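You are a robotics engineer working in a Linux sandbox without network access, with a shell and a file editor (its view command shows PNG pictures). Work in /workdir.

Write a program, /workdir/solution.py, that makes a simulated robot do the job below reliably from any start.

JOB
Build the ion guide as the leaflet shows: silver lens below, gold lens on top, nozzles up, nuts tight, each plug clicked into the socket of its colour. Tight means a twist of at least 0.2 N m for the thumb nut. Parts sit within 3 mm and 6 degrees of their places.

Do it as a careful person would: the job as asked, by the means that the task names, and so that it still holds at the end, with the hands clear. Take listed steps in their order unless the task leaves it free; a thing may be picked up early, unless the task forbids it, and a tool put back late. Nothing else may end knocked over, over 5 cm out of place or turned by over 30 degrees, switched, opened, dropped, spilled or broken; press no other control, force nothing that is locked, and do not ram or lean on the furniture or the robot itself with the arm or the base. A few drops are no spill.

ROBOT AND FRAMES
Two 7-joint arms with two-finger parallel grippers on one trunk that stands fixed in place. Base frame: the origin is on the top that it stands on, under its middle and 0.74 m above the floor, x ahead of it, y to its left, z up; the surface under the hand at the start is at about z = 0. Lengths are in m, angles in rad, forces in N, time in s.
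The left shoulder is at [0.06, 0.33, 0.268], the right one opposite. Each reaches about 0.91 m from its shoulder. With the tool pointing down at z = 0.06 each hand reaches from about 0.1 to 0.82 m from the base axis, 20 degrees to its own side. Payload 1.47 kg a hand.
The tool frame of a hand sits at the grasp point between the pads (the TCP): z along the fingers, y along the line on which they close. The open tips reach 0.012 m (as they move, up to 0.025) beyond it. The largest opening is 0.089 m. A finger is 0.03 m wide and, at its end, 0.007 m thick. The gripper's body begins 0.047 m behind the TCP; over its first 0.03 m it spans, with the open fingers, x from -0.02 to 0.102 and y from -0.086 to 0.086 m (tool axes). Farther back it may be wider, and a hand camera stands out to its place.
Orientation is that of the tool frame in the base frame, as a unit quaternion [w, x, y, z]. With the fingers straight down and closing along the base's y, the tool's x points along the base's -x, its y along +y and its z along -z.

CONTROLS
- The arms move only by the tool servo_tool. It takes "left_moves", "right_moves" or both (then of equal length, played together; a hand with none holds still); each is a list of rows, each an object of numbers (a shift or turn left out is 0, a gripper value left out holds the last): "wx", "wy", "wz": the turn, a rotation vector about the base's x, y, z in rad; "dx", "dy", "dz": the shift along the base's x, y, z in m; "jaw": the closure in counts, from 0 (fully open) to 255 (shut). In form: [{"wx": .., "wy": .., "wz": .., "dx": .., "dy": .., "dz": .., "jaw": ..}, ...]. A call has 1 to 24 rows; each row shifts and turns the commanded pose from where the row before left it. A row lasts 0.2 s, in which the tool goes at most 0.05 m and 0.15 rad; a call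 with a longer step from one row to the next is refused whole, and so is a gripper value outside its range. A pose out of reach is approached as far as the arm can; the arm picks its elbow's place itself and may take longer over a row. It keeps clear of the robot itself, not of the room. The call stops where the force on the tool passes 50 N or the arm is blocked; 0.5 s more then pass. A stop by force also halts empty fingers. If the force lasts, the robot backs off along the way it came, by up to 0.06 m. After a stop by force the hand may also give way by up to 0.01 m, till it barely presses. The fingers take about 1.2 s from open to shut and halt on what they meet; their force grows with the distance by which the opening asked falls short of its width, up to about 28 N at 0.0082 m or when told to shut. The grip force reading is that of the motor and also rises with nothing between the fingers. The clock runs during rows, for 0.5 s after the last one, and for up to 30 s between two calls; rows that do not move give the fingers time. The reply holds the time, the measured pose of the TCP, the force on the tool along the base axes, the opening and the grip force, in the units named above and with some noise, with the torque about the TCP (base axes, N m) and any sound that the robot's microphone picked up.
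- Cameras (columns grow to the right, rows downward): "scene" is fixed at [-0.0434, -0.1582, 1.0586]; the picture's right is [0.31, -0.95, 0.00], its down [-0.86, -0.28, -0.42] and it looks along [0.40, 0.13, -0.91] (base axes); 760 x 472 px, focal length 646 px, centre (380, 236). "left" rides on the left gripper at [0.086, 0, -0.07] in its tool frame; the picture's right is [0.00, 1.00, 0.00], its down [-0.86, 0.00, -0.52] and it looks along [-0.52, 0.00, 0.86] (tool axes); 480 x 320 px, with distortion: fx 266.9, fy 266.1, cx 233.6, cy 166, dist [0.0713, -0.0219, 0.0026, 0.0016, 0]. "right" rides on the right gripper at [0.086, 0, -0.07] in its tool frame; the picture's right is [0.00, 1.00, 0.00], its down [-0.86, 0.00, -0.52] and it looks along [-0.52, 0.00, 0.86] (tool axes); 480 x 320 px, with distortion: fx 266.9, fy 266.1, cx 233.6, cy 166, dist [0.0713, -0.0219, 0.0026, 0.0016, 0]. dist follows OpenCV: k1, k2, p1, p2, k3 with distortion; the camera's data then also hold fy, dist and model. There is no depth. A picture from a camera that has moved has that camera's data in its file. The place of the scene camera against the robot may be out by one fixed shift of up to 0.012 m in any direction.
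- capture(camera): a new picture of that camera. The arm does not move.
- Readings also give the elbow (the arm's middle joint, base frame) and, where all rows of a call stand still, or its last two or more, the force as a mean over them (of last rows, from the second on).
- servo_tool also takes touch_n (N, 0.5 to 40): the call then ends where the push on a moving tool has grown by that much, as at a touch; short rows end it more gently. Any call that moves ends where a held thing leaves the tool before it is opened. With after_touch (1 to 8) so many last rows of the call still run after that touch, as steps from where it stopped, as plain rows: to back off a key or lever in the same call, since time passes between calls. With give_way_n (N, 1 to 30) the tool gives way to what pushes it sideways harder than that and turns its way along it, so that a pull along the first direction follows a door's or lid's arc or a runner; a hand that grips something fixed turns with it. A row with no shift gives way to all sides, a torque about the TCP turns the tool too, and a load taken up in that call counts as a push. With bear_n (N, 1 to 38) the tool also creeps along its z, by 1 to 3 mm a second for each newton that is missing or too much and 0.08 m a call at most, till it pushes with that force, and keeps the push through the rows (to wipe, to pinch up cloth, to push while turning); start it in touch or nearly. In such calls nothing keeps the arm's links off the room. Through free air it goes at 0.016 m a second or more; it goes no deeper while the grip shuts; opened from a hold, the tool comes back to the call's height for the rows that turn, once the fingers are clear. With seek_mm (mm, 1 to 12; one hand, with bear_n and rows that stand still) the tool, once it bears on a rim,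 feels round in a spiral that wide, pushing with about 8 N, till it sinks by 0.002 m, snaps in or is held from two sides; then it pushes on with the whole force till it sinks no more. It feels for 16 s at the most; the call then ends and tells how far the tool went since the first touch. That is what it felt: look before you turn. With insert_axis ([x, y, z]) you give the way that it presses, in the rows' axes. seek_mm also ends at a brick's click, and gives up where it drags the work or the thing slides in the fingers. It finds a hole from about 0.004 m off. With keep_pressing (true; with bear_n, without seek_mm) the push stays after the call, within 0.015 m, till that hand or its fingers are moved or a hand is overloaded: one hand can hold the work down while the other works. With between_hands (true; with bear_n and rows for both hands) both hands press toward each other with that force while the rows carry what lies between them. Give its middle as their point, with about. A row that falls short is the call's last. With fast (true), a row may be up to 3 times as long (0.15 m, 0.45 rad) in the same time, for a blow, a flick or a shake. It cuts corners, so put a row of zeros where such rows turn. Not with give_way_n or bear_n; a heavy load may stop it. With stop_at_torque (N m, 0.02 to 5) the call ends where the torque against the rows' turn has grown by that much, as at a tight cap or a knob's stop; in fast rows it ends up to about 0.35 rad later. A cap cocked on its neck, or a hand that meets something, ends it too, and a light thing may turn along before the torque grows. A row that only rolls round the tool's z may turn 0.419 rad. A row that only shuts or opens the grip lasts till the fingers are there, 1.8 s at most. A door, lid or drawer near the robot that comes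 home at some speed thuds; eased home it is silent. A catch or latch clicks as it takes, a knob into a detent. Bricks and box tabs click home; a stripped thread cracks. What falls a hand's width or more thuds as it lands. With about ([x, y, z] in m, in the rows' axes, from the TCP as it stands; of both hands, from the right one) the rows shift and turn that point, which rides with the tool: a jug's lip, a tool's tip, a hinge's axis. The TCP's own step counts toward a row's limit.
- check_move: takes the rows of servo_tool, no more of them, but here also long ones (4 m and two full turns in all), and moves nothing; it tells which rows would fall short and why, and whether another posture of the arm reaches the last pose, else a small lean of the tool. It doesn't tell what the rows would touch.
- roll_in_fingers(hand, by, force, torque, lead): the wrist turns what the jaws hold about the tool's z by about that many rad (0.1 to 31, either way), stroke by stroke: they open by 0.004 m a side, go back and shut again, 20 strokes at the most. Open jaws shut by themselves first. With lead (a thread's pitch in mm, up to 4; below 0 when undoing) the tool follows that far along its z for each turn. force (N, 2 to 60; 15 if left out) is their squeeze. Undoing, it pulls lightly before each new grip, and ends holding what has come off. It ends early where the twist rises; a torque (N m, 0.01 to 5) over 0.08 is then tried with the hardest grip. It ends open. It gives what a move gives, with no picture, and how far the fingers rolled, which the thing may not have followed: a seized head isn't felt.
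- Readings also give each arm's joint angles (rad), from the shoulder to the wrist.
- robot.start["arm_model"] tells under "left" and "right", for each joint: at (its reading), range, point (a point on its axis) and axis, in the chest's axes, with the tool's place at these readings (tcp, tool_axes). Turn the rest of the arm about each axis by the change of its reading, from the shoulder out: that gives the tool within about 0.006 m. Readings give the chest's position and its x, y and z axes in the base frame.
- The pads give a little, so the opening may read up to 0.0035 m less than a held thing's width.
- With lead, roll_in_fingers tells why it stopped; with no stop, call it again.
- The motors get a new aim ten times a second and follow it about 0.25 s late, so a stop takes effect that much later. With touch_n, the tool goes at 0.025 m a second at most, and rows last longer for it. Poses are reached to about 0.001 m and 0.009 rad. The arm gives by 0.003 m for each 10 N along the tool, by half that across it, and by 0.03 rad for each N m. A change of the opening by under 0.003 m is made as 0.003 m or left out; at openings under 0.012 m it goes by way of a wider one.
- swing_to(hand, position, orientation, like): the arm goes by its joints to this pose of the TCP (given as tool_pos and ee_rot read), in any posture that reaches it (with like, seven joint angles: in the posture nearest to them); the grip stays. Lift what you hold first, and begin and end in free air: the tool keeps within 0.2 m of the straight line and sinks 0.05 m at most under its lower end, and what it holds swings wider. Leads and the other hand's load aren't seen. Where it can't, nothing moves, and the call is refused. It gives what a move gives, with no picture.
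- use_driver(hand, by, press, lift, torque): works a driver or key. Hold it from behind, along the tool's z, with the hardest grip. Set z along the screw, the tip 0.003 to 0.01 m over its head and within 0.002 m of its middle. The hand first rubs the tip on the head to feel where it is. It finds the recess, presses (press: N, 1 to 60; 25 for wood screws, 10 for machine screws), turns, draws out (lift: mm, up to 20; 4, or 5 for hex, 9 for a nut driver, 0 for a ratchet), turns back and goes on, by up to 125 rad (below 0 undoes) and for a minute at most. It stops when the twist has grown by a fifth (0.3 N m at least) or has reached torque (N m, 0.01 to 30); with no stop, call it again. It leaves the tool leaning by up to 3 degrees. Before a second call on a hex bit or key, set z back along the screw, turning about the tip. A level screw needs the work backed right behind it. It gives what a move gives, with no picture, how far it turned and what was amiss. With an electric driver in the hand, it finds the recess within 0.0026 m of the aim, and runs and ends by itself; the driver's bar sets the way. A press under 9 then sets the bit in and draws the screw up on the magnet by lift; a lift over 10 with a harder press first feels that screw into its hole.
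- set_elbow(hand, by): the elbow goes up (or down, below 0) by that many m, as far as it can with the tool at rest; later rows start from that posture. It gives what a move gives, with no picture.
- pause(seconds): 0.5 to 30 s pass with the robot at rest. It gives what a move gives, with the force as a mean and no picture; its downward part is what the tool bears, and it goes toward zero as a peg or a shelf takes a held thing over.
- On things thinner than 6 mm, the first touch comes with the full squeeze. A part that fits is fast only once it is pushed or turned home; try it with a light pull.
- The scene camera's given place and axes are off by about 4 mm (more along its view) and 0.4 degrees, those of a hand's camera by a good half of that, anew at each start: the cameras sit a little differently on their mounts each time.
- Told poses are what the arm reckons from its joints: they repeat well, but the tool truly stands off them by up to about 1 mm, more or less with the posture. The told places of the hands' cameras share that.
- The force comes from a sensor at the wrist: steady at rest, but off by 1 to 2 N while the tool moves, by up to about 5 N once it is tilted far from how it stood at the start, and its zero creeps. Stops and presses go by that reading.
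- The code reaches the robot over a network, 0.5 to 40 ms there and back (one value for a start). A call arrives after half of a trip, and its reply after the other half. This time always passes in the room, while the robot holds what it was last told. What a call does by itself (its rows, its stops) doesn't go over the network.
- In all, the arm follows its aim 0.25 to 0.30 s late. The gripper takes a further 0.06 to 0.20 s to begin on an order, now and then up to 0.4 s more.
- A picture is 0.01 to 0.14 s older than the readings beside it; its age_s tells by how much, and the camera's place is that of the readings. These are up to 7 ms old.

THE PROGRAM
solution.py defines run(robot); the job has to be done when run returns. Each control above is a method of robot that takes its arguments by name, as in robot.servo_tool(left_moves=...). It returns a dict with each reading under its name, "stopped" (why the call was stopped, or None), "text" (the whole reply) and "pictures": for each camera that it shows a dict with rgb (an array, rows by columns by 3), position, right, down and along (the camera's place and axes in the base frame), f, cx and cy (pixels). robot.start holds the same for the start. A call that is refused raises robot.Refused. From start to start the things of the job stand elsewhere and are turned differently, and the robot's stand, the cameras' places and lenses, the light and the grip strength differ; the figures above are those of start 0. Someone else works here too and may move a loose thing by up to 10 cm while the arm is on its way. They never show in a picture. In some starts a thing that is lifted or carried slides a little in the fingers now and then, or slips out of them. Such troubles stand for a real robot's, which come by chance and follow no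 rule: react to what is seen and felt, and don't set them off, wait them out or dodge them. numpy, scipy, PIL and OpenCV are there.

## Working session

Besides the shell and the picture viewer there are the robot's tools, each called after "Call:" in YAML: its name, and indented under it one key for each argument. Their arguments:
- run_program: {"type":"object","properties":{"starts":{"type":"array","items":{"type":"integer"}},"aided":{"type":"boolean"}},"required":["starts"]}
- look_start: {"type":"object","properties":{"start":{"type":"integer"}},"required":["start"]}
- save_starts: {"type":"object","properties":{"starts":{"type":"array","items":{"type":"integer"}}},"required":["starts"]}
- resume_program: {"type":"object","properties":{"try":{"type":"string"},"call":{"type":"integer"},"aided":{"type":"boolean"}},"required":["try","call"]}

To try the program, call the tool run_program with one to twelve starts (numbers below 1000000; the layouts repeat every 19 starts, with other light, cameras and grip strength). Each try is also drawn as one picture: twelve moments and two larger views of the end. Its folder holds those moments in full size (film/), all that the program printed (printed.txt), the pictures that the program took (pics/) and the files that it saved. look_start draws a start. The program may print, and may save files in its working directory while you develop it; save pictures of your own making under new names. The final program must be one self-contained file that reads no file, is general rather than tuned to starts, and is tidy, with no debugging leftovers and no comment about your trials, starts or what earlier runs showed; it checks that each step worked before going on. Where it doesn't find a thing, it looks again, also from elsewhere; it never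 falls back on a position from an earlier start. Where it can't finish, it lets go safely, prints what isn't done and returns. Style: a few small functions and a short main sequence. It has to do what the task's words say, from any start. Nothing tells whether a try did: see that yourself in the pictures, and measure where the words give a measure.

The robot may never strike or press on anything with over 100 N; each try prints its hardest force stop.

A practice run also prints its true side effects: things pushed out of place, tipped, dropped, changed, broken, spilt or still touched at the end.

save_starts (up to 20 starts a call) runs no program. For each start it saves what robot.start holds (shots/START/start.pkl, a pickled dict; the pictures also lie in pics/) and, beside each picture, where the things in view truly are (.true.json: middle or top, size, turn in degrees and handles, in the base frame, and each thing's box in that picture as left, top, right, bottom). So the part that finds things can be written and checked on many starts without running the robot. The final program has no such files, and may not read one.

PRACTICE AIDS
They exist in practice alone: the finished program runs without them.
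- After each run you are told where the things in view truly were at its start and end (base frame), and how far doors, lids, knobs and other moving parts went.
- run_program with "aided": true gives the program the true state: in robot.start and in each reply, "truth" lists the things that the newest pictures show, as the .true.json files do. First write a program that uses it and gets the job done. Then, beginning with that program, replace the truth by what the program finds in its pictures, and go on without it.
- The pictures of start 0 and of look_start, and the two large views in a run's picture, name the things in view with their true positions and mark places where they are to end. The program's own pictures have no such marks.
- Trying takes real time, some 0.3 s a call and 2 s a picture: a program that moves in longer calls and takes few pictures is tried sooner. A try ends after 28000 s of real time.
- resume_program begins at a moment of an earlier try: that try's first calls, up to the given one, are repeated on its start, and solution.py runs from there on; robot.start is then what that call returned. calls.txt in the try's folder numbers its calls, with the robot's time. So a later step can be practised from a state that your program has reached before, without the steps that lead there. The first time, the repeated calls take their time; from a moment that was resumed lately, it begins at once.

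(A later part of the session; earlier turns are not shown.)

```bash
cd /workdir && cat src/c_*.py src/d_*.py
```

```text
# ---------------------------------------------------------------- pictures

def camera_pose(picture):
    axes = np.c_[picture["right"], picture["down"], picture["along"]]
    return frame(Rotation.from_matrix(axes).as_matrix(), picture["position"])


class View:
    """One picture, with the poses of the tool and the camera, and the bodies (shape, pose) that may hide things."""

    def __init__(self, picture, tool, mount, blockers):
        self.tool, self.camera, self.blockers = tool, tool @ mount, blockers
        self.focal = np.array([picture["f"], picture.get("fy", picture["f"])])
        self.centre = np.array([picture["cx"], picture["cy"]])
        self.distortion = np.array(picture.get("dist", np.zeros(5)), float)
        self.rgb = np.asarray(picture["rgb"], np.float32)
        self.size = np.array(self.rgb.shape[1::-1])
        self.smooth = cv2.GaussianBlur(self.rgb, (0, 0), 0.6)
        logs = np.log(self.smooth + 4)
        self.tones = np.dstack([logs.mean(-1), logs[..., 0] - logs[..., 1], logs[..., 1] - logs[..., 2]])

    def balance(self, tint):
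        """Makes the tones relative to the table's, whose tint in this camera is given."""
        self.tones -= tint
        bare = length(self.tones[..., 1:]) < 0.03
        if bare.any():
            self.tones[..., 0] -= np.percentile(self.tones[..., 0][bare], 60)

    def behind(self, bodies):
        view = copy.copy(self)
        view.blockers = [*self.blockers, *bodies]
        return view

    def painted(self, paint):
        return cv2.inRange(self.tones, *np.array(PAINTS[paint])).astype(np.float32) / 255

    def project(self, points):
        """The pixels of points given in the camera's frame."""
        x, y = np.moveaxis(points[..., :2] / np.maximum(points[..., 2:], 1e-3), -1, 0)
        k1, k2, p1, p2 = self.distortion[:4]
        r = np.minimum(x * x + y * y, 1.5)
        g = 1 + r * (k1 + r * k2)
        bent = [x * g + 2 * p1 * x * y + p2 * (r + 2 * x * x), y * g + p1 * (r + 2 * y * y) + 2 * p2 * x * y]
        return np.stack(bent, -1) * self.focal + self.centre

    def pixels(self, points):
        return self.project(apply(inverse(self.camera), points))

    def sees(self, points, bodies=()):
        pixels = self.pixels(points)
        seen = ((pixels > 4) & (pixels < self.size - 5)).all(-1)
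        for shape, pose in [*self.blockers, *bodies]:
            back = inverse(pose)
            seen[seen] = ~shape.hides(apply(back, self.camera[:3, 3]), apply(back, points[seen]))
        return seen

    def outline(self, shape, pose):
        """The edge points of a shape that are in view, their pixels and the edges' normals in the picture."""
        points, tangents = shape.edges(apply(inverse(pose), self.camera[:3, 3]))
        seen = self.sees(apply(pose, points), [(shape, pose)])
        points, tangents = points[seen], tangents[seen]
        pixels = self.pixels(apply(pose, points))
        run = self.pixels(apply(pose, points + 1e-4 * tangents)) - pixels
        return points, pixels, run[:, ::-1] * [1, -1] / (length(run)[:, None] + 1e-12)

    def match(self, shape, pose, reach):
        """Looks across each edge of a shape, by up to reach pixels, for the edge in the picture."""
        points, pixels, normals = self.outline(shape, pose)
        if not len(points):
            return points, pixels, normals, np.zeros(0)
        steps = np.arange(-reach - 1, reach + 1.1, 0.5)
        lines = pixels[:, None] + steps[:, None] * normals[:, None]
        profile = sample(self.smooth, lines, cv2.INTER_CUBIC)
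        slope, steps = length(profile[:, 2:] - profile[:, :-2]), steps[1:-1]
        before, here, after = slope[:, :-2], slope[:, 1:-1], slope[:, 2:]
        merit = np.where((here >= before) & (here > after), np.sqrt(here) / (1 + (steps[1:-1] / reach) ** 2), 0)
        pick = np.arange(len(points)), merit.argmax(1)
        before, here, after = before[pick], here[pick], after[pick]
        offset = steps[1:-1][pick[1]] + 0.25 * (before - after) / np.minimum(before - 2 * here + after, -1e-6)
        strength = np.where(merit[pick] > 0, np.clip((here - 4) / 12, 0, 1), 0)
        return points, pixels + np.clip(offset, -reach, reach)[:, None] * normals, normals, strength


def sample(image, pixels, mode=cv2.INTER_LINEAR):
    return cv2.remap(image, np.asarray(pixels, np.float32), None, mode, borderMode=cv2.BORDER_REPLICATE)


def align(shape, views, seen_from, doubt, reaches=(4, 2.5, 1.5)):
    """Fits a shape's edges to pictures. seen_from(v, view) is the shape's pose in a view's camera for the
    parameters v, and doubt tells how far each may be from zero. Gives v and the share of edges found."""
    v, doubt = np.zeros(len(doubt)), np.array(doubt)
    for reach in reaches:
        matches = [view.match(shape, view.camera @ seen_from(v, view), reach) for view in views]
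        strength = np.concatenate([m[3] for m in matches])

        def misses(w):
            return np.concatenate([((view.project(apply(seen_from(w, view), points)) - pixels) * normals).sum(1)
                                   for view, (points, pixels, normals, _) in zip(views, matches)])

        slopes = np.stack([misses(v + 1e-5 * e) - misses(v) for e in np.eye(len(v))], 1) / 1e-5
        for _ in range(4):
            miss = misses(v)
            weighted = slopes.T * strength / (1 + (2 * miss / reach) ** 2) ** 2
            v = v - np.linalg.solve(weighted @ slopes + np.diag(doubt ** -2.0), weighted @ miss + v / doubt ** 2)
    return v, (strength * (np.abs(misses(v)) < 0.8)).sum() / max(len(strength), 12)


def refine(shape, pose, views, doubt, about=None, **options):
    """The fitted pose of a shape; doubt is given for shifts along and turns about the axes of the frame `about`."""
    about = shift(*apply(pose, shape.middle)) if about is None else about
    rest = inverse(about) @ pose
    v, share = align(shape, views, lambda w, view: inverse(view.camera) @ about @ twist(w) @ rest, doubt, **options)
    return about @ twist(v) @ rest, share


def paint_share(kind, pose, views):
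    """How much of a thing's paint shows where it should."""
    share = 1.0
    for paint, (spots, weight) in COLOURS.get(kind, {}).items():
        points = apply(pose, spots)
        hits = np.concatenate([sample(v.painted(paint), v.pixels(points)[None])[0][v.sees(points)] for v in views])
        share *= 1 - weight + weight * (hits.sum() + 1) / (len(hits) + 1)
    return share


def table_tint(views):
    """The tones of the bare table in one camera's pictures."""
    points = grid(np.arange(0.12, 0.43, 0.02), np.arange(-0.5, 0.51, 0.02), 0).reshape(-1, 3)
    return np.median(np.vstack([sample(v.tones, v.pixels(points)[None])[0][v.sees(points)] for v in views]), 0)


def grid(xs, ys, z):
    return np.stack(np.broadcast_arrays(xs[None], ys[:, None], float(z)), -1)


# ---------------------------------------------------------------- finding things from above

TABLE_TOP = np.array([[-0.10, -0.68], [0.68, 0.68]])


def ground_maps(views, region, z, cell, paints, bodies):
    """Maps of a region of the level plane z, averaged over the views: edge directions, then each paint."""
    step = round(0.012 / cell)
    xs, ys = (np.arange(low + (step - 1) / 2 * cell, high, step * cell) for low, high in region.T)
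    points = grid(xs, ys, z)
    total = np.zeros((step * len(ys), step * len(xs), 3 + len(paints)), np.float32)
    for view in views:
        seen = view.sees(points.reshape(-1, 3), bodies).reshape(points.shape[:2])
        if not seen.any():
            continue
        x, y, w, h = cv2.boundingRect(cv2.dilate(seen.astype(np.uint8), None))
        size, window = (step * w, step * h), np.s_[y:y + h, x:x + w]
        pixels = np.clip(view.pixels(points[window]), -500, 1500).astype(np.float32)
        flat = cv2.resize(sample(view.smooth, cv2.resize(pixels, None, fx=2 * step, fy=2 * step)), size)
        gx, gy = (cv2.Sobel(flat, -1, *order, scale=1 / 8) for order in ((1, 0), (0, 1)))
        xx, yy, xy = (cv2.transform(v, np.ones((1, 3))) for v in (gx * gx, gy * gy, gx * gy))
        layers = [np.ones_like(xx), (xx - yy) / (xx + yy + 50), 2 * xy / (xx + yy + 50)]
        layers += [sample(view.painted(paint), cv2.resize(pixels, size)) for paint in paints]
        weight = cv2.resize(seen[window].astype(np.float32), size) ** 2
        total[step * y:step * (y + h), step * x:step * (x + w)] += np.dstack(layers) * weight[..., None]
    return np.moveaxis(total[..., 1:] / np.maximum(total[..., :1], 0.9), -1, 0)


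def overlap(spectrum, points, values, cell):
    """For every place on a map, the mean product of the map and a pattern of points put there."""
    pattern = np.zeros(spectrum.shape, np.complex64)
    column, row = np.round(points[:, :2] / cell).astype(int).T
    np.add.at(pattern, (row, column), values / len(points))
    return np.maximum(fft.ifft2(spectrum * fft.fft2(pattern).conj()).real, 0)


def score_map(kind, rest, views, region, bodies):
    """How well a thing's outline and colours fit at each place of a region, at its best turn there."""
    pose, z, angles = rest
    shape = SHAPES[kind]
    cell = 0.0015 if shape.radius < 0.03 else 0.003
    along, across, *paints = ground_maps(views, region, z, cell, COLOURS[kind], bodies)
    size = [fft.next_fast_len(n + int(shape.radius / cell)) for n in along.shape]
    edges, *paints = (fft.fft2(layer, size) for layer in [along + 1j * across, *paints])
    points, tangents = shape.edges(apply(inverse(pose), [0, 0, 10]))
    points, tangents = apply(pose, points), tangents @ pose[:3, :3].T
    keep = (points[:, 2] > z - 0.001) & (points[:, 2] < z + 0.011) & (np.abs(tangents[:, 2]) < 0.9)
    direction = np.arctan2(tangents[keep, 1], tangents[keep, 0])
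    best, best_angle = np.zeros((2, *size), np.float32)
    for angle in angles:
        score = overlap(edges, apply(spin(angle), points[keep]), -np.exp(2j * (direction + angle)), cell)
        for paint, (spots, weight) in zip(paints, COLOURS[kind].values()):
            score *= 1 - weight + weight * overlap(paint, apply(spin(angle) @ pose, spots), 1.0, cell)
        best_angle[score > best] = angle
        np.maximum(best, score, out=best)
    return best[:along.shape[0], :along.shape[1]], best_angle, cell


def candidates(kind, views, region=TABLE_TOP, bodies=(), most=6):
    """The likeliest poses of a thing in a region, as (score, pose), the best first."""
    found = []
    for rest in RESTS[kind]:
        scores, angles, cell = score_map(kind, rest, views, region, bodies)
        rows, columns = np.indices(scores.shape)
        for _ in range(most):
            row, column = np.unravel_index(scores.argmax(), scores.shape)
            place = region[0] + cell * np.array([column, row])
            found.append((float(scores[row, column]), shift(*place) @ spin(angles[row, column]) @ rest[0]))
            scores[np.hypot(rows - row, columns - column) * cell < 0.8 * SHAPES[kind].radius] = 0
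    return sorted(found, key=lambda entry: -entry[0])


# ---------------------------------------------------------------- the arms

DOWN = pitch(np.pi)
WIDE_OPEN = 0.0885
TRAVEL_HEIGHT = 0.28


class Setback(Exception):
    """A step did not work; it may be tried again."""


class Missing(Setback):
    """A thing is not where it was."""

    def __init__(self, thing):
        super().__init__(f"the {thing.kind} is not where it was")
        self.thing = thing


def pointing(place, yaw, tilt=0.0):
    """A tool pose: the fingers point down, turned by yaw and then tilted about the line on which they close."""
    return shift(*place) @ spin(yaw) @ pitch(tilt) @ DOWN


def rows_between(start, end, stride):
    offset, turn = end[:3, 3] - start[:3, 3], turn_between(start, end)
    rolling = length(offset) < 1e-6 and length(np.cross(turn, start[:3, 2])) < 1e-4
    count = int(max(length(offset) / stride, length(turn) / (0.41 if rolling else 0.14))) + 1
    return [dict(zip(("dx", "dy", "dz", "wx", "wy", "wz"), (np.r_[offset, turn] / count).tolist()))] * count


class Arm:
    """One arm: its kinematics, the pose that it was last sent to, its readings and its camera."""

    def __init__(self, robot, side):
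        self.robot, self.side, self.sign = robot, side, 1 if side == "left" else -1
        model = robot.start["arm_model"][side]
        chest = frame(np.transpose(robot.start["chest axes"]), robot.start["chest position"])
        self.zero, self.limits = np.array(model["at"]), np.array(model["range"]) + [0.06, -0.06]
        self.pivots, self.axes = apply(chest, model["point"]), np.array(model["axis"]) @ chest[:3, :3].T
        self.tool = chest @ frame(Rotation.from_matrix(np.transpose(model["tool_axes"])).as_matrix(), model["tcp"])
        self.note(robot.start)
        self.aim, self.mount = self.pose, inverse(self.pose) @ camera_pose(robot.start["pictures"][side])
        self.parking = self.lookout(45, 0.3)
        self.parked_links = self.links(self.posture(self.parking)[None])
        self.tint, self.load, self.way_out = None, None, []

    def note(self, reply):
        w, *xyz = reply[f"{self.side}_ee_rot"]
        self.pose = frame(Rotation.from_quat([*xyz, w]).as_matrix(), reply[f"{self.side}_tool_pos"])
        self.joints = np.array(reply[f"{self.side}_joint angles"])
        self.opening = reply[f"{self.side}_opening"]
        self.force = np.array(reply[f"{self.side}_contact_force"])
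        self.torque = np.array(reply[f"{self.side}_ft_torque"])
        self.report, self.stopped = reply.get("text") or "", reply.get("stopped")

    def forward(self, joints):
        """Tool poses, joint places and joint axes for rows of joint angles."""
        pose, pivots, axes = np.tile(np.eye(4), (len(joints), 1, 1)), [], []
        for pivot, axis, angles in zip(self.pivots, self.axes, (joints - self.zero).T):
            pivots.append(pose[:, :3, :3] @ pivot + pose[:, :3, 3])
            axes.append(pose[:, :3, :3] @ axis)
            step = np.tile(np.eye(4), (len(joints), 1, 1))
            step[:, :3, :3] = Rotation.from_rotvec(np.outer(angles, axis)).as_matrix()
            step[:, :3, 3] = pivot - step[:, :3, :3] @ pivot
            pose = pose @ step
        return pose @ self.tool, np.stack(pivots, 1), np.stack(axes, 1)

    def solve(self, targets, joints, free_roll=False):
        """Joint angles near the given ones for each target pose, and how freely the arm moves there (0: no reach)."""
        for _ in range(40 if free_roll else 15):
            poses, pivots, axes = self.forward(joints)
            turn = Rotation.from_matrix(targets[:, :3, :3] @ poses[:, :3, :3].transpose(0, 2, 1)).as_rotvec()
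            error = np.c_[targets[:, :3, 3] - poses[:, :3, 3], 0.3 * turn]
            slopes = np.concatenate([np.cross(axes, poses[:, None, :3, 3] - pivots), 0.3 * axes], 2)
            square = slopes.transpose(0, 2, 1) @ slopes
            if length(error).max() < 0.0005:
                break
            step = (slopes @ np.linalg.solve(square + 2e-4 * np.eye(6), error[..., None]))[..., 0]
            joints = joints + step * 0.4 / np.maximum(np.abs(step).max(1, keepdims=True), 0.4)
            joints[:, :6] = np.clip(joints[:, :6], *self.limits[:6].T)
        if free_roll:
            joints[:, 6] = wrap(joints[:, 6])
        reached = (length(error) < 0.001) & (np.abs(joints[:, 6]) < self.limits[6, 1] - 0.1)
        return joints, reached * np.sqrt(np.abs(np.linalg.eigvalsh(square)[:, 0]))

    def seeds(self, targets, swivels):
        """Postures to start from: the arm faces the wrist's place, with its elbow up or swung aside."""
        wrists = targets[:, :3, 3] - 0.25 * targets[:, :3, 2] - self.pivots[0]
        facings = np.sign(self.axes[0, 2]) * np.arctan2(wrists[:, 1], wrists[:, 0])
        return np.array([[facing + swivel, 0.6 * abs(swivel) - 0.2, -swivel, 1.9, 0, 1.2, 0]
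                         for facing, swivel in zip(facings, swivels)])

    def posture(self, target):
        return self.solve(target[None], self.seeds(target[None], [0]), free_roll=True)[0][0]

    def descents(self, tops, bottoms, swivels):
        """The postures along each line from a top to a bottom pose, and the least ease of motion on it."""
        steps = [self.solve(tops, self.seeds(tops, swivels), free_roll=True)]
        for share in (1 / 3, 2 / 3, 1):
            steps.append(self.solve(tops + share * (bottoms - tops), steps[-1][0]))
        postures, ease = zip(*steps)
        return np.stack(postures, 1), np.min(ease, 0)

    def lookout(self, bearing, radius, tilt=0.0, turn=0.0):
        """A pose high over the table, at a bearing (degrees, outward from straight ahead) from the arm's foot."""
        bearing = self.sign * np.radians(bearing)
        place = self.pivots[0, :2] + radius * np.array([np.cos(bearing), np.sin(bearing)])
        return pointing([*place, 0.33], bearing + self.sign * turn + np.pi, tilt)

    def links(self, joints):
        """Points along the middle of the arm from the shoulder to the wrist, for rows of joint angles."""
        pivots = self.forward(joints)[1][:, [1, 3, 4, 5]]
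        share = np.linspace(0.2, 1, 5)[:, None, None, None]
        return (pivots[:, :-1] + share * np.diff(pivots, axis=1)).reshape(-1, 3)

    def command(self, control, **arguments):
        self.note(getattr(self.robot, control)(**arguments))
        if self.load and "left the tool" in self.report:
            part, self.load, self.aim = self.load, None, self.pose
            part.put(shift(*self.pose[:2, 3], -1))
            raise Missing(part)

    def is_at(self, pose):
        return length(self.pose[:3, 3] - pose[:3, 3]) < 0.003 and length(turn_between(self.pose, pose)) < 0.04

    def move(self, *targets, stride=0.045, **options):
        """Takes the tool along straight lines through the poses; tells whether it went all the way."""
        rows = [row for a, b in zip([self.aim, *targets], targets) for row in rows_between(a, b, stride)]
        for first in range(0, len(rows), 24):
            self.command("servo_tool", **{f"{self.side}_moves": rows[first:first + 24]}, **options)
            if self.stopped:
                break
        arrived = not self.stopped and self.is_at(targets[-1])
        on_line = shift(z=self.pose[2, 3] - targets[-1][2, 3]) @ targets[-1]
        self.aim = targets[-1] if arrived else on_line if self.is_at(on_line) else self.pose
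        return arrived

    def go(self, *targets, **options):
        if not self.move(*targets, **options):
            raise Setback(f"the {self.side} hand did not get through")

    def lower(self, depth, force, speed=0.025):
        """Goes straight down until it feels a push; tells how far it came."""
        start = self.aim[2, 3]
        self.move(shift(z=-depth) @ self.aim, stride=0.045 if speed >= 0.025 else 0.2 * speed, touch_n=force)
        return start - self.pose[2, 3]

    def swing(self, target, joints=None):
        x, y, z, w = Rotation.from_matrix(target[:3, :3]).as_quat().tolist()
        try:
            self.command("swing_to", hand=self.side, position=target[:3, 3].tolist(), orientation=[w, x, y, z],
                         like=(self.posture(target) if joints is None else joints).tolist())
        except self.robot.Refused:
            return False
        self.aim = target if self.is_at(target) else self.pose
        return self.is_at(target)

    def set_jaws(self, opening):
        closure = int(np.clip(round((WIDE_OPEN - opening) / 0.000346), 0, 255))
        self.command("servo_tool", **{f"{self.side}_moves": [{"jaw": closure}]})

    def look(self):
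        self.command("pause", seconds=0.5)
        picture = self.robot.capture(camera=self.side)["pictures"][self.side]
        blockers = [(ROBOT_FEET, UPRIGHT), (fingers(round(1000 * self.opening)), self.pose)]
        view = View(picture, self.pose, self.mount, blockers)
        if self.tint is not None:
            view.balance(self.tint)
        return view
```

```bash
cd /workdir && cat src/e_*.py src/f_*.py
```

```text
# ---------------------------------------------------------------- what stands where

class Thing:
    """A thing on the table; its pose is kept relative to the thing that carries it, if any."""

    def __init__(self, kind, pose, carrier=None):
        self.kind, self.shape, self.mounted = kind, SHAPES[kind], False
        self.put(pose, carrier)

    def put(self, pose, carrier=None):
        self.carrier, self.offset = carrier, inverse(carrier.pose) @ pose if carrier else pose

    @property
    def pose(self):
        return self.carrier.pose @ self.offset if self.carrier else self.offset


class Bench:
    """The two arms, the things that were found, and the tool poses at which something went wrong."""

    def __init__(self, robot):
        self.arms = [Arm(robot, side) for side in ("left", "right")]
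        self.things, self.mishaps, self.attempt = [], [], (None, None)

    def other(self, arm):
        return self.arms[arm is self.arms[0]]

    def all(self, kind, mounted=False):
        return [thing for thing in self.things if thing.kind == kind and thing.mounted == mounted]

    def bodies(self, *left_out):
        standing = (thing for thing in self.things if thing not in left_out and thing.carrier not in self.arms)
        return [(ROBOT_FEET, UPRIGHT), *((thing.shape, thing.pose) for thing in standing)]

    def supposing(self, part, pose):
        """A copy of the bench with a part in another pose, and that part."""
        bench, moved = copy.copy(self), Thing(part.kind, pose)
        bench.things = [moved if thing is part else thing for thing in self.things]
        return bench, moved

    def mishaps_at(self, arm, tool):
        return 3.0 * sum(arm is failed and length(tool[:2, 3] - pose[:2, 3]) < 0.04
                         and length(turn_between(tool, pose)) < 0.6 for failed, pose in self.mishaps)

    def travel(self, arm, target, joints=None):
        """Swings an arm to a pose high over the table, with the other arm out of its way."""
        other = self.other(arm)
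        if not other.is_at(other.parking):
            other.swing(other.parking)
        if not (arm.swing(target, joints) or arm.swing(arm.parking) and arm.swing(target, joints)):
            raise Setback(f"the {arm.side} arm found no way")


# ---------------------------------------------------------------- choosing how to hold and where to reach

# A part's width, the height on its axis where the pads close, how far the fingertips may reach below that,
# the tilts of the hand that suit its seat (the best first) and the number of turns that leave it the same.
Hold = collections.namedtuple("Hold", "width height depths tilts symmetry")
LENS_HOLD = Hold(0.050, 0.002, (0.006, 0.001), (0.0,), 2)
PLUG_HOLD = Hold(0.014, 0.022, (0.0055,), (-0.6, 0.6, -0.8, 0.8), 24)
HOLDS = {
    "silver lens": LENS_HOLD, "gold lens": LENS_HOLD, "red plug": PLUG_HOLD, "blue plug": PLUG_HOLD,
    "yoke": Hold(0.050, 0.005, (0.0035,), (0.0,), 2),
    "spacer": Hold(0.017, 0.006, (0.0045,), (0.8, 0.6, 0.3, 0.0, -0.6, -0.8), 24),
    "rod": Hold(0.008, 0.104, (0.004,), (0.0,), 24),
    "nut": Hold(0.027, 0.014, (0.008,), (0.0, 0.3, 0.6, 0.8, -0.3, -0.6, -0.8), 24),
}
TILTS = (0.0, 0.3, -0.3, 0.6, -0.6, 0.8, -0.8, 0.97, -0.97)
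SPARE_OPENING, RELEASE_OPENING, HOVER = 0.014, 0.008, 0.05
SHOULDERS = Shape([post(140, 200, 340, 60, y) for y in (-330, 330)])
PILLARS = [((0.06, 0.33), 0.2), ((0.06, -0.33), 0.2), ((-0.02, 0.0), 0.14)]

# The tool's pose in the part's frame and the width that is held.
Grip = collections.namedtuple("Grip", "cost pose width")
# One way to come down on a part: the part's pose, and the tool's pose at the bottom and at the top of the way.
Reach = collections.namedtuple("Reach", "cost arm grip pose tool top joints")


def grips(part, makeshift=False):
    """The grips that can take a part as it rests, each with a corner of the pads just under the point that is held.
    Makeshift grips, off the middle or by the ends, serve only to move the part."""
    hold, across = HOLDS[part.kind], part.pose[:3, 1]
    lies, point = abs(part.pose[2, 2]) < 0.7, np.array([0, 0, hold.height])
    places = [(0, point, yaw, hold.width) for yaw in (0, np.pi)[:1 + lies]]
    if makeshift and hold.symmetry == 2:
        places += [(1, point + [x, 0, 0], 0, hold.width) for x in (-0.028, 0.028)]
    if makeshift and lies and part.shape.extent[2] < 0.03:
        places += [(1, part.shape.middle, yaw, 2 * part.shape.extent[2]) for yaw in (-np.pi / 2, np.pi / 2)]
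    for (cost, point, yaw, width), tilt, depth in itertools.product(places, TILTS, hold.depths):
        side, corner = np.copysign(1, tilt), 0.002 / np.tan(abs(tilt)) if tilt else 0.015
        tool = (shift(*apply(part.pose, point)) @ spin(yaw + np.arctan2(-across[0], across[1]))
                @ pointing([side * corner, 0, -depth], 0, tilt) @ shift(side * 0.015, 0, -fingertip(width)))
        yield Grip(cost + abs(tilt) - depth, inverse(part.pose) @ tool, width)


def alike(kind, pose):
    return np.array([pose @ spin(angle) for angle in turns(HOLDS[kind].symmetry)])


def hand_gap(tool, openings, bodies):
    """The room that is left round the hand in a pose; below zero it does not fit there."""
    jaws = [fingers(round(1000 * opening)) for opening in openings]
    lowest = [apply(tool, shape.skin)[:, 2].min() for shape in (HAND, *jaws)]
    if lowest[0] < 0.004 or min(lowest) < 0.0005:
        return -1.0
    return min(clearance(HAND, tool, bodies) - 0.004, *(clearance(shape, tool, bodies) - 0.0006 for shape in jaws))


def tops_over(tools, height):
    """Where ways down to tool poses begin: straight above them, but well away from the robot's own pillars."""
    tops = tools.copy()
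    tops[:, 2, 3] = height
    for pillar, berth in PILLARS:
        away = tops[:, :2, 3] - pillar
        tops[:, :2, 3] = pillar + away * np.maximum(berth / length(away), 1)[:, None]
    return tops


def way_is_free(bench, arm, top, tool, opening, postures, bodies):
    points, other = arm.links(postures), bench.other(arm)
    hover = shift(z=HOVER) @ tool
    return (points[:, 2].min() > 0.08 and length(points[:, None] - other.parked_links).min() > 0.15
            and all(shape.distance(apply(inverse(pose), points)).min() > 0.065 for shape, pose in bodies[1:-1])
            and all(hand_gap(hover + share * (top - hover), [opening], bodies) > 0 for share in np.linspace(0, 1, 5)))


def reach(bench, arm, part, pose, grip, spare, slides=(0.0,)):
    """The best way for an arm to a part in a pose, or None. The hand opens by `spare` there;
    where it has no room, it may stop short by one of the slides."""
    bodies, poses = [*bench.bodies(part), (SHOULDERS, UPRIGHT)], alike(part.kind, pose)
    poses = poses[(poses @ grip.pose)[:, 2, 2] < -0.5]
    if abs(pose[2, 2]) < 0.7:
        poses = poses[np.abs(poses[:, 2, 1]) < 0.1]
    if not len(poses):
        return None
    swivels, tools = np.repeat([0, -0.7, 0.7], len(poses)), np.tile(poses @ grip.pose, (3, 1, 1))
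    tops = tops_over(tools, TRAVEL_HEIGHT + HOLDS[part.kind].height)
    postures, ease = arm.descents(tops, tools, swivels)
    costs = 0.1 / np.maximum(ease, 1e-3) + np.abs(swivels) + [bench.mishaps_at(arm, tool) for tool in tools]
    best = None
    for i in np.argsort(costs)[:np.count_nonzero(ease > 0.04)]:
        if best and best.cost < costs[i] + 0.3:
            break
        for slide in slides:
            tool = shift(z=slide) @ tools[i]
            gap = hand_gap(tool, (grip.width, grip.width + spare), bodies)
            if gap > 0:
                cost = costs[i] + 10 * slide + max(0, 1 - gap / 0.008)
                if not (best and best.cost < cost) and way_is_free(bench, arm, tops[i], tool, grip.width + spare,
                                                                   postures[i], bodies):
                    best = Reach(cost, arm, grip, poses[i % len(poses)], tool, tops[i], postures[i, 0])
                break
    return best


def takings(bench, part, options):
    """The reaches that can take a part with one of the grips, the easier grips first."""
    for grip, arm in itertools.product(sorted(options, key=lambda grip: grip.cost), bench.arms):
        take = reach(bench, arm, part, part.pose, grip, SPARE_OPENING)
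        if take:
            yield take


def way_to_seat(bench, part, seat):
    """The best pair of reaches (taking, leaving) that brings a part straight to its seat, or None."""
    tilts, options, best, best_cost = np.array(HOLDS[part.kind].tilts), [], None, np.inf
    for grip in grips(part):
        misfit = np.abs(tilts - np.arctan2(grip.pose[2, 0], -grip.pose[2, 2]))
        if misfit.min() < 0.05:
            options.append(grip._replace(cost=0.5 * misfit.argmin() + 0.1 * grip.cost))
    slides = np.arange(0, max((STUD_TOP - 0.055 - seat[2, 3]) * (part.kind in ON_STUDS), 0.001), 0.008)
    for take in takings(bench, part, options):
        if best_cost < take.grip.cost + 2:
            break
        leave = reach(bench, take.arm, part, seat, take.grip, RELEASE_OPENING, slides)
        if leave and take.grip.cost + take.cost + leave.cost < best_cost:
            best, best_cost = (take, leave), take.grip.cost + take.cost + leave.cost
    return best


def free_spots(bench, part):
    """Resting poses for a part on the bare table, the roomiest and nearest to the middle first."""
    points = grid(np.arange(0.14, 0.45, 0.02), np.arange(-0.5, 0.51, 0.02), 0.005).reshape(-1, 3)
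    room = np.min([shape.distance(apply(inverse(pose), points)) for shape, pose in bench.bodies(part)], 0)
    merit = np.minimum(room - part.shape.radius, 0.06) - 0.1 * length(points - [0.3, 0, 0])
    rest, _, angles = RESTS[part.kind][0]
    rest = shift(z=-apply(rest, part.shape.skin)[:, 2].min()) @ rest
    for _ in range(8):
        best = merit.argmax()
        if room[best] > part.shape.radius + 0.005:
            yield from (shift(*points[best, :2]) @ spin(angle) @ rest for angle in angles[::len(angles) // 6 or 1])
        merit[length(points - points[best]) < 0.07] = -1


def way_round(bench, part, seat):
    """A pair of reaches that brings a part to a free spot from which it can be taken to its seat, or None."""
    takes = list(itertools.islice(takings(bench, part, grips(part, makeshift=True)), 4))
    takes.sort(key=lambda take: take.cost + take.grip.cost)
    for spot in free_spots(bench, part) if takes else ():
        leaves = ((take, reach(bench, take.arm, part, spot, take.grip, RELEASE_OPENING)) for take in takes)
        way = next((way for way in leaves if way[1]), None)
        if way and way_to_seat(*bench.supposing(part, spot), seat):
            return way
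    return None
```

```bash
cd /workdir && cat src/g_*.py src/h_*.py src/i_*.py
```

```text
# ---------------------------------------------------------------- looking

STOCK = {"leaflet": 1, "flange": 1, "gold lens": 1, "silver lens": 1, "tray": 1, "yoke": 2, "rack": 1, "stand": 1,
         "nut": 2, "spacer": 4, "red plug": 1, "blue plug": 1}
LOOKOUTS = [(90, 0.24, 0.05, 0), (38, 0.38, 0.3, 0), (-5, 0.43, 0.45, 0), (-38, 0.47, 0.45, 0),
            (-35, 0.28, 0.1, 0), (-68, 0.22, 0, 0), (-55, 0.27, 0.2, 1.0), (20, 0.27, 0.05, 0)]
BACK_OF_TABLE = np.array([[0.36, -0.6], [0.64, 0.6]])

# How far a pose may be off before a fit: shifts along and turns about x, y and z.
ON_TABLE = (0.004, 0.004, 0.0003, 0.002, 0.002, 0.1)
FROM_ASIDE = (0.004, 0.004, 0.0015, 0.005, 0.005, 0.05)
ON_SEAT = (0.0004, 0.0004, 0.004, 0.01, 0.01, 0.01)
IN_FINGERS = (0.002, 0.0002, 0.0007, 0.003, 0.015, 0.003)


def measure(bench, thing, views, doubt=ON_TABLE, about=None):
    """A thing's pose as the views show it, and how well its edges and its paint agree with them (0 to 1)."""
    views = [view.behind(bench.bodies(thing)[1:]) for view in views]
    pose, share = refine(thing.shape, thing.pose, views, doubt, about, reaches=(6, 3, 1.5, 1.5))
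    return pose, share * paint_share(thing.kind, pose, views)


def either_way_round(bench, thing, views):
    """Like measure; a thing that lies on its side is also tried the other way round."""
    fits = [measure(bench, thing, views)]
    if abs(thing.pose[2, 2]) < 0.7 and thing.kind in HOLDS:
        body = shift(z=thing.shape.solids[thing.shape.solids[:, 3].argmax(), 2])
        turned = thing.pose @ body @ twist([0, 0, 0, np.pi, 0, 0]) @ inverse(body)
        other_bench, other = bench.supposing(thing, turned)
        fits.append(measure(other_bench, other, views))
    return max(fits, key=lambda fit: fit[1])


def measure_held(part, views):
    """Corrects where a part sits in the fingers; tells how well the views agree."""
    pads = shift(*apply(part.offset, [0, 0, HOLDS[part.kind].height]))
    rest = inverse(pads) @ part.offset
    v, share = align(part.shape, views, lambda w, view: inverse(view.camera) @ view.tool @ pads @ twist(w) @ rest,
                     IN_FINGERS, reaches=(10, 5, 2.5, 1.5))
    part.offset = pads @ twist(v) @ rest
    return share


def survey(bench, arm, turn=0.0):
    views = []
    for bearing, radius, tilt, own_turn in LOOKOUTS:
        with contextlib.suppress(Setback):
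            bench.travel(arm, arm.lookout(bearing, radius, tilt, own_turn + turn))
            views.append(arm.look())
    if arm.tint is None:
        arm.tint = table_tint(views)
        for view in views:
            view.balance(arm.tint)
    return views


def best_views(views, thing):
    points = apply(thing.pose, thing.shape.skin[::5])
    merits = [view.sees(points).mean() / length(view.camera[:3, 3] - points.mean(0)) for view in views]
    return [views[i] for i in np.argsort(merits)[-3:]]


def discover(bench, kind, views, count, region=TABLE_TOP):
    """Up to `count` things of a kind that the views show and that are not known yet."""
    found = []
    for score, pose in candidates(kind, views, region, bench.bodies()[1:], count + 2):
        thing = Thing(kind, pose)
        thing.offset, quality = either_way_round(bench, thing, best_views(views, thing))
        found.append((np.sqrt(score * quality), thing))
    found.sort(key=lambda entry: -entry[0])
    return [thing for merit, thing in found[:count] if merit > 0.15]


def take_stock(bench, views, kinds):
    """Adds the missing things of some kinds to the bench; tells whether all are there now."""
    def missing(kind):
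        return STOCK[kind] - sum(thing.kind == kind for thing in bench.things)

    for kind in filter(missing, kinds):
        for thing in discover(bench, kind, views, missing(kind), BACK_OF_TABLE if kind == "leaflet" else TABLE_TOP):
            bench.things.append(thing)
            if kind == "rack":
                bench.things += [Thing("rod", thing.pose @ slot, thing) for slot in RACK_SLOTS]
    return not any(map(missing, kinds))


def calibrate(bench, arm, flange):
    """Finds how a hand's camera truly sits, from pictures of the flange taken all round."""
    toward = flange.pose[:2, 3] - arm.pivots[0, :2]
    middle = [*(arm.pivots[0, :2] + toward * np.clip(length(toward), 0.28, 0.52) / length(toward)), 0.23]
    facing, views = np.arctan2(toward[1], toward[0]) + np.pi, []
    bench.travel(arm, shift(z=0.06) @ pointing(middle, facing - 2.36))
    for turn, aside, tilt in ((-2.36, 0, 0), (-0.79, 0, 0), (0, -0.06, 0), (0, 0, -0.4), (0, 0, 0.4),
                              (0.79, 0, 0), (1.57, 0.06, 0), (2.36, 0, 0)):
        arm.move(pointing(middle, facing + turn) @ shift(0, aside, -0.05 * tilt) @ pitch(tilt) @ shift(0.12 * tilt))
        views.append(arm.look())
    arm.move(shift(z=0.06) @ arm.aim)
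    v, _ = align(flange.shape, views,
                 lambda w, view: inverse(view.camera @ twist(w[:6])) @ shift(*w[6:9]) @ flange.pose @ spin(w[9]),
                 [0.0025, 0.0025, 0.005, 0.004, 0.004, 0.004, 0.005, 0.005, 0.0002, 0.05], (10, 6, 4, 2.5, 1.5, 1.5))
    arm.mount = arm.mount @ twist(v[:6])
    flange.put(shift(*v[6:9]) @ flange.pose @ spin(v[9]))


def look_over_table(bench, views, kinds):
    """Looks for missing things of some kinds, from new places each time, until all are found."""
    for turn in (0.0, 0.7, -0.7):
        if views and take_stock(bench, [view for arm in views for view in views[arm]], kinds):
            return True
        for arm in bench.arms:
            views[arm] = views.get(arm, []) + survey(bench, arm, turn if len(views) < 2 else turn or 0.35)
    return take_stock(bench, [view for arm in views for view in views[arm]], kinds)


def find_again(bench, thing):
    """Looks for a thing that has moved; what it carries has moved with it."""
    if thing.carrier in bench.things and thing.carrier.kind == "rack":
        thing = thing.carrier
    others, views = copy.copy(bench), []
    others.things = [other for other in bench.things if thing not in (other, other.carrier)]
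    for turn, arm in itertools.product((0.0, 0.7), sorted(bench.arms, key=lambda a: -a.sign * thing.pose[1, 3])):
        views += survey(bench, arm, turn)
        for found in discover(others, thing.kind, views, 1):
            return thing.put(found.pose)
    raise Setback(f"the {thing.kind} was not found again")


def get_to_know(bench):
    """Lifts and parks the arms, finds the flange, calibrates the cameras on it and finds everything else."""
    for arm in bench.arms:
        arm.move(shift(z=0.34 - arm.aim[2, 3]) @ arm.aim)
    views = {}
    look_over_table(bench, views, ["leaflet", "flange"])
    if not bench.all("flange"):
        raise Setback("the flange was not found")
    for arm in reversed(bench.arms):
        calibrate(bench, arm, bench.all("flange")[0])
        for view in views[arm]:
            view.camera = view.tool @ arm.mount
    look_over_table(bench, views, list(STOCK))


# ---------------------------------------------------------------- handling

# Where to try an entry (mm): first along the camera's line of sight, which it judges least well, then across it.
HOPS = [(0, 0), (1, 0), (-1, 0), (0, 0.8), (0, -0.8), (2, 0), (-2, 0), (1.2, 1.2), (-1.2, -1.2), (1.2, -1.2), (-1.2, 1.2)]
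PIN_LENGTH = 0.009


def come_over(bench, way):
    bench.attempt = way.arm, way.tool
    bench.travel(way.arm, way.top, way.joints)
    way.arm.way_out = [way.top]


def back_out(arm):
    """Goes straight up out of the work, and on to where the way down began."""
    if arm.way_out:
        top = arm.way_out.pop()
        slanted = length(top[:2, 3] - arm.aim[:2, 3]) > 0.02
        rise = np.clip(top[2, 3] - arm.aim[2, 3], 0, HOVER if slanted else 1)
        arm.move(shift(z=rise) @ arm.aim, *[top] * int(slanted))


def pick(bench, part, way):
    """Takes a part up, after a close look at it."""
    arm, width = way.arm, way.grip.width
    come_over(bench, way)
    arm.set_jaws(width + SPARE_OPENING)
    arm.go(shift(z=HOVER) @ way.tool)
    part.put(way.pose, part.carrier)
    pose, quality = either_way_round(bench, part, [arm.look()])
    if quality < 0.3:
        raise Missing(part)
    part.put(pose, part.carrier)
    if length(turn_between(pose, way.pose)) > 0.3:
        raise Setback(f"the {part.kind} lies otherwise than it seemed")
    tool = pose @ way.grip.pose
    arm.go(shift(z=0.025) @ tool)
    if arm.lower(0.025, 7) < 0.0235:
        raise Setback(f"something is in the way of the {part.kind}")
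    arm.set_jaws(0)
    if abs(arm.opening - width) > 0.003:
        raise Missing(part)
    arm.load, part.carrier, part.offset = part, arm, inverse(way.grip.pose)
    part.offset[[0, 2], 3] = (inverse(arm.pose) @ pose)[[0, 2], 3]
    back_out(arm)


def release(arm, carrier=None):
    part, arm.load = arm.load, None
    part.put(part.pose, carrier)
    arm.set_jaws(arm.opening + RELEASE_OPENING)


def set_down(bench, part, way):
    arm = way.arm
    come_over(bench, way)
    arm.go(shift(z=HOVER) @ way.tool, shift(z=0.015) @ way.tool)
    arm.lower(0.017, 6)
    release(arm)
    part.put(way.pose)
    back_out(arm)


def sight(bench, arm, flange, over):
    """Measures the flange and the held part from both sides of a pose over the studs."""
    views, part = [], arm.load
    for aside in (-0.04, 0.04):
        arm.go(over @ shift(y=aside))
        views.append(arm.look())
    if measure_held(part, views) < 0.2:
        raise Setback(f"the {part.kind} does not sit in the fingers as it should")
    remeasure(bench, flange, views, part)
    arm.go(over)


def remeasure(bench, thing, views, held):
    views = [view.behind([(held.shape, view.tool @ held.offset)]) for view in views]
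    pose, quality = measure(bench, thing, views, FROM_ASIDE)
    if quality < 0.2:
        raise Missing(thing)
    thing.put(pose, thing.carrier)


def feel_in(bench, arm, anchor, entry):
    """Lowers the held part into its entry, a pose on the anchor; where it meets a rim, it tries a little aside."""
    part = arm.load
    for number, hop in enumerate(HOPS):
        def hover():
            tool = anchor.pose @ entry @ inverse(part.offset)
            across = tool[:3, 1]
            return shift(*0.001 * (hop[0] * np.cross(across, [0, 0, 1]) + hop[1] * across + [0, 0, 4])) @ tool

        arm.go(hover())
        view = arm.look()
        measure_held(part, [view])
        if number == 0 and part.kind not in ON_STUDS:
            remeasure(bench, anchor, [view], part)
        arm.go(hover())
        if arm.lower(0.010, 6, speed=0.01) > 0.008:
            return
        arm.go(shift(z=0.006) @ arm.aim)
    raise Setback(f"the {part.kind} does not go in")


def mount(bench, part, way, anchor):
    """Brings the held part to its seat, as far down as the hand has room, lets go and sees that it sits."""
    arm, flange = way.arm, bench.all("flange")[0]
    seat, height = inverse(anchor.pose) @ way.pose, way.pose[2, 3]
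    lift = STUD_TOP - height if part.kind in ON_STUDS else PIN_LENGTH
    come_over(bench, way)
    sight(bench, arm, flange, shift(z=STUD_TOP + 0.015 - height) @ way.pose @ way.grip.pose)
    feel_in(bench, arm, anchor, shift(z=lift) @ seat)
    if "plug" in part.kind:
        arm.lower(arm.aim[2, 3] - way.tool[2, 3] + 0.010, 28, speed=0.01)
    else:
        arm.lower(arm.aim[2, 3] - way.tool[2, 3] + 0.002, 10)
    release(arm)
    part.put(anchor.pose @ seat, anchor)
    pose, quality = measure(bench, part, [arm.look()], ON_SEAT)
    part.mounted = True
    back_out(arm)


def tighten(bench, nut):
    pass


# ---------------------------------------------------------------- the job

def at(x, y, z):
    return shift(x / 1000, y / 1000, z / 1000)


# The leaflet's steps: a part, the thing that takes it, and its seat on that thing (mm).
STEPS = [
    ("red plug", "flange", at(-SOCKET_X, SOCKET_Y, 19)), ("blue plug", "flange", at(SOCKET_X, SOCKET_Y, 19)),
    ("silver lens", "flange", at(0, 0, 18)),
    *(("spacer", "flange", at(x, 0, 22)) for x in (-STUD_X, STUD_X)),
    ("yoke", "flange", at(0, 0, 34)),
    *(("rod", "yoke", at(x, y, 1)) for x, y in ROD_HOLES),
    ("yoke", "flange", at(0, 0, 134)),
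    *(("spacer", "flange", at(x, 0, 144)) for x in (-STUD_X, STUD_X)),
    ("gold lens", "flange", at(0, 0, 156)),
    *(("nut", "flange", at(x, 0, 168)) for x in (-STUD_X, STUD_X)),
]


def bring(bench, kind, anchor, seat):
    """Moves a part of a kind to its seat, or to where it can be taken for that; tells whether it is mounted."""
    for find_way, part in itertools.product((way_to_seat, way_round), bench.all(kind)):
        way = find_way(bench, part, anchor.pose @ seat)
        if way:
            pick(bench, part, way[0])
            try:
                if find_way is way_to_seat:
                    mount(bench, part, way[1], anchor)
                else:
                    set_down(bench, part, way[1])
            except Setback:
                bench.mishaps.append(bench.attempt)
                if way[0].arm.load:
                    back_out(way[0].arm)
                    set_down(bench, part, way[0])
                raise
            return part.mounted
    raise Setback(f"no {kind} can be reached")


def install(bench, kind, anchor_kind, seat):
    for _ in range(6):
        anchor = bench.all(anchor_kind, mounted=anchor_kind != "flange")[0]
        try:
            if bring(bench, kind, anchor, seat):
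                return
        except Setback as setback:
            recover(bench, setback)
    raise Setback(f"the {kind} could not be mounted")


def recover(bench, setback):
    bench.mishaps.append(bench.attempt)
    for arm in bench.arms:
        if arm.way_out:
            arm.set_jaws(arm.opening + RELEASE_OPENING)
            back_out(arm)
    if isinstance(setback, Missing):
        find_again(bench, setback.thing)


def run(robot):
    bench = Bench(robot)
    get_to_know(bench)
    for step in STEPS:
        install(bench, *step)
```

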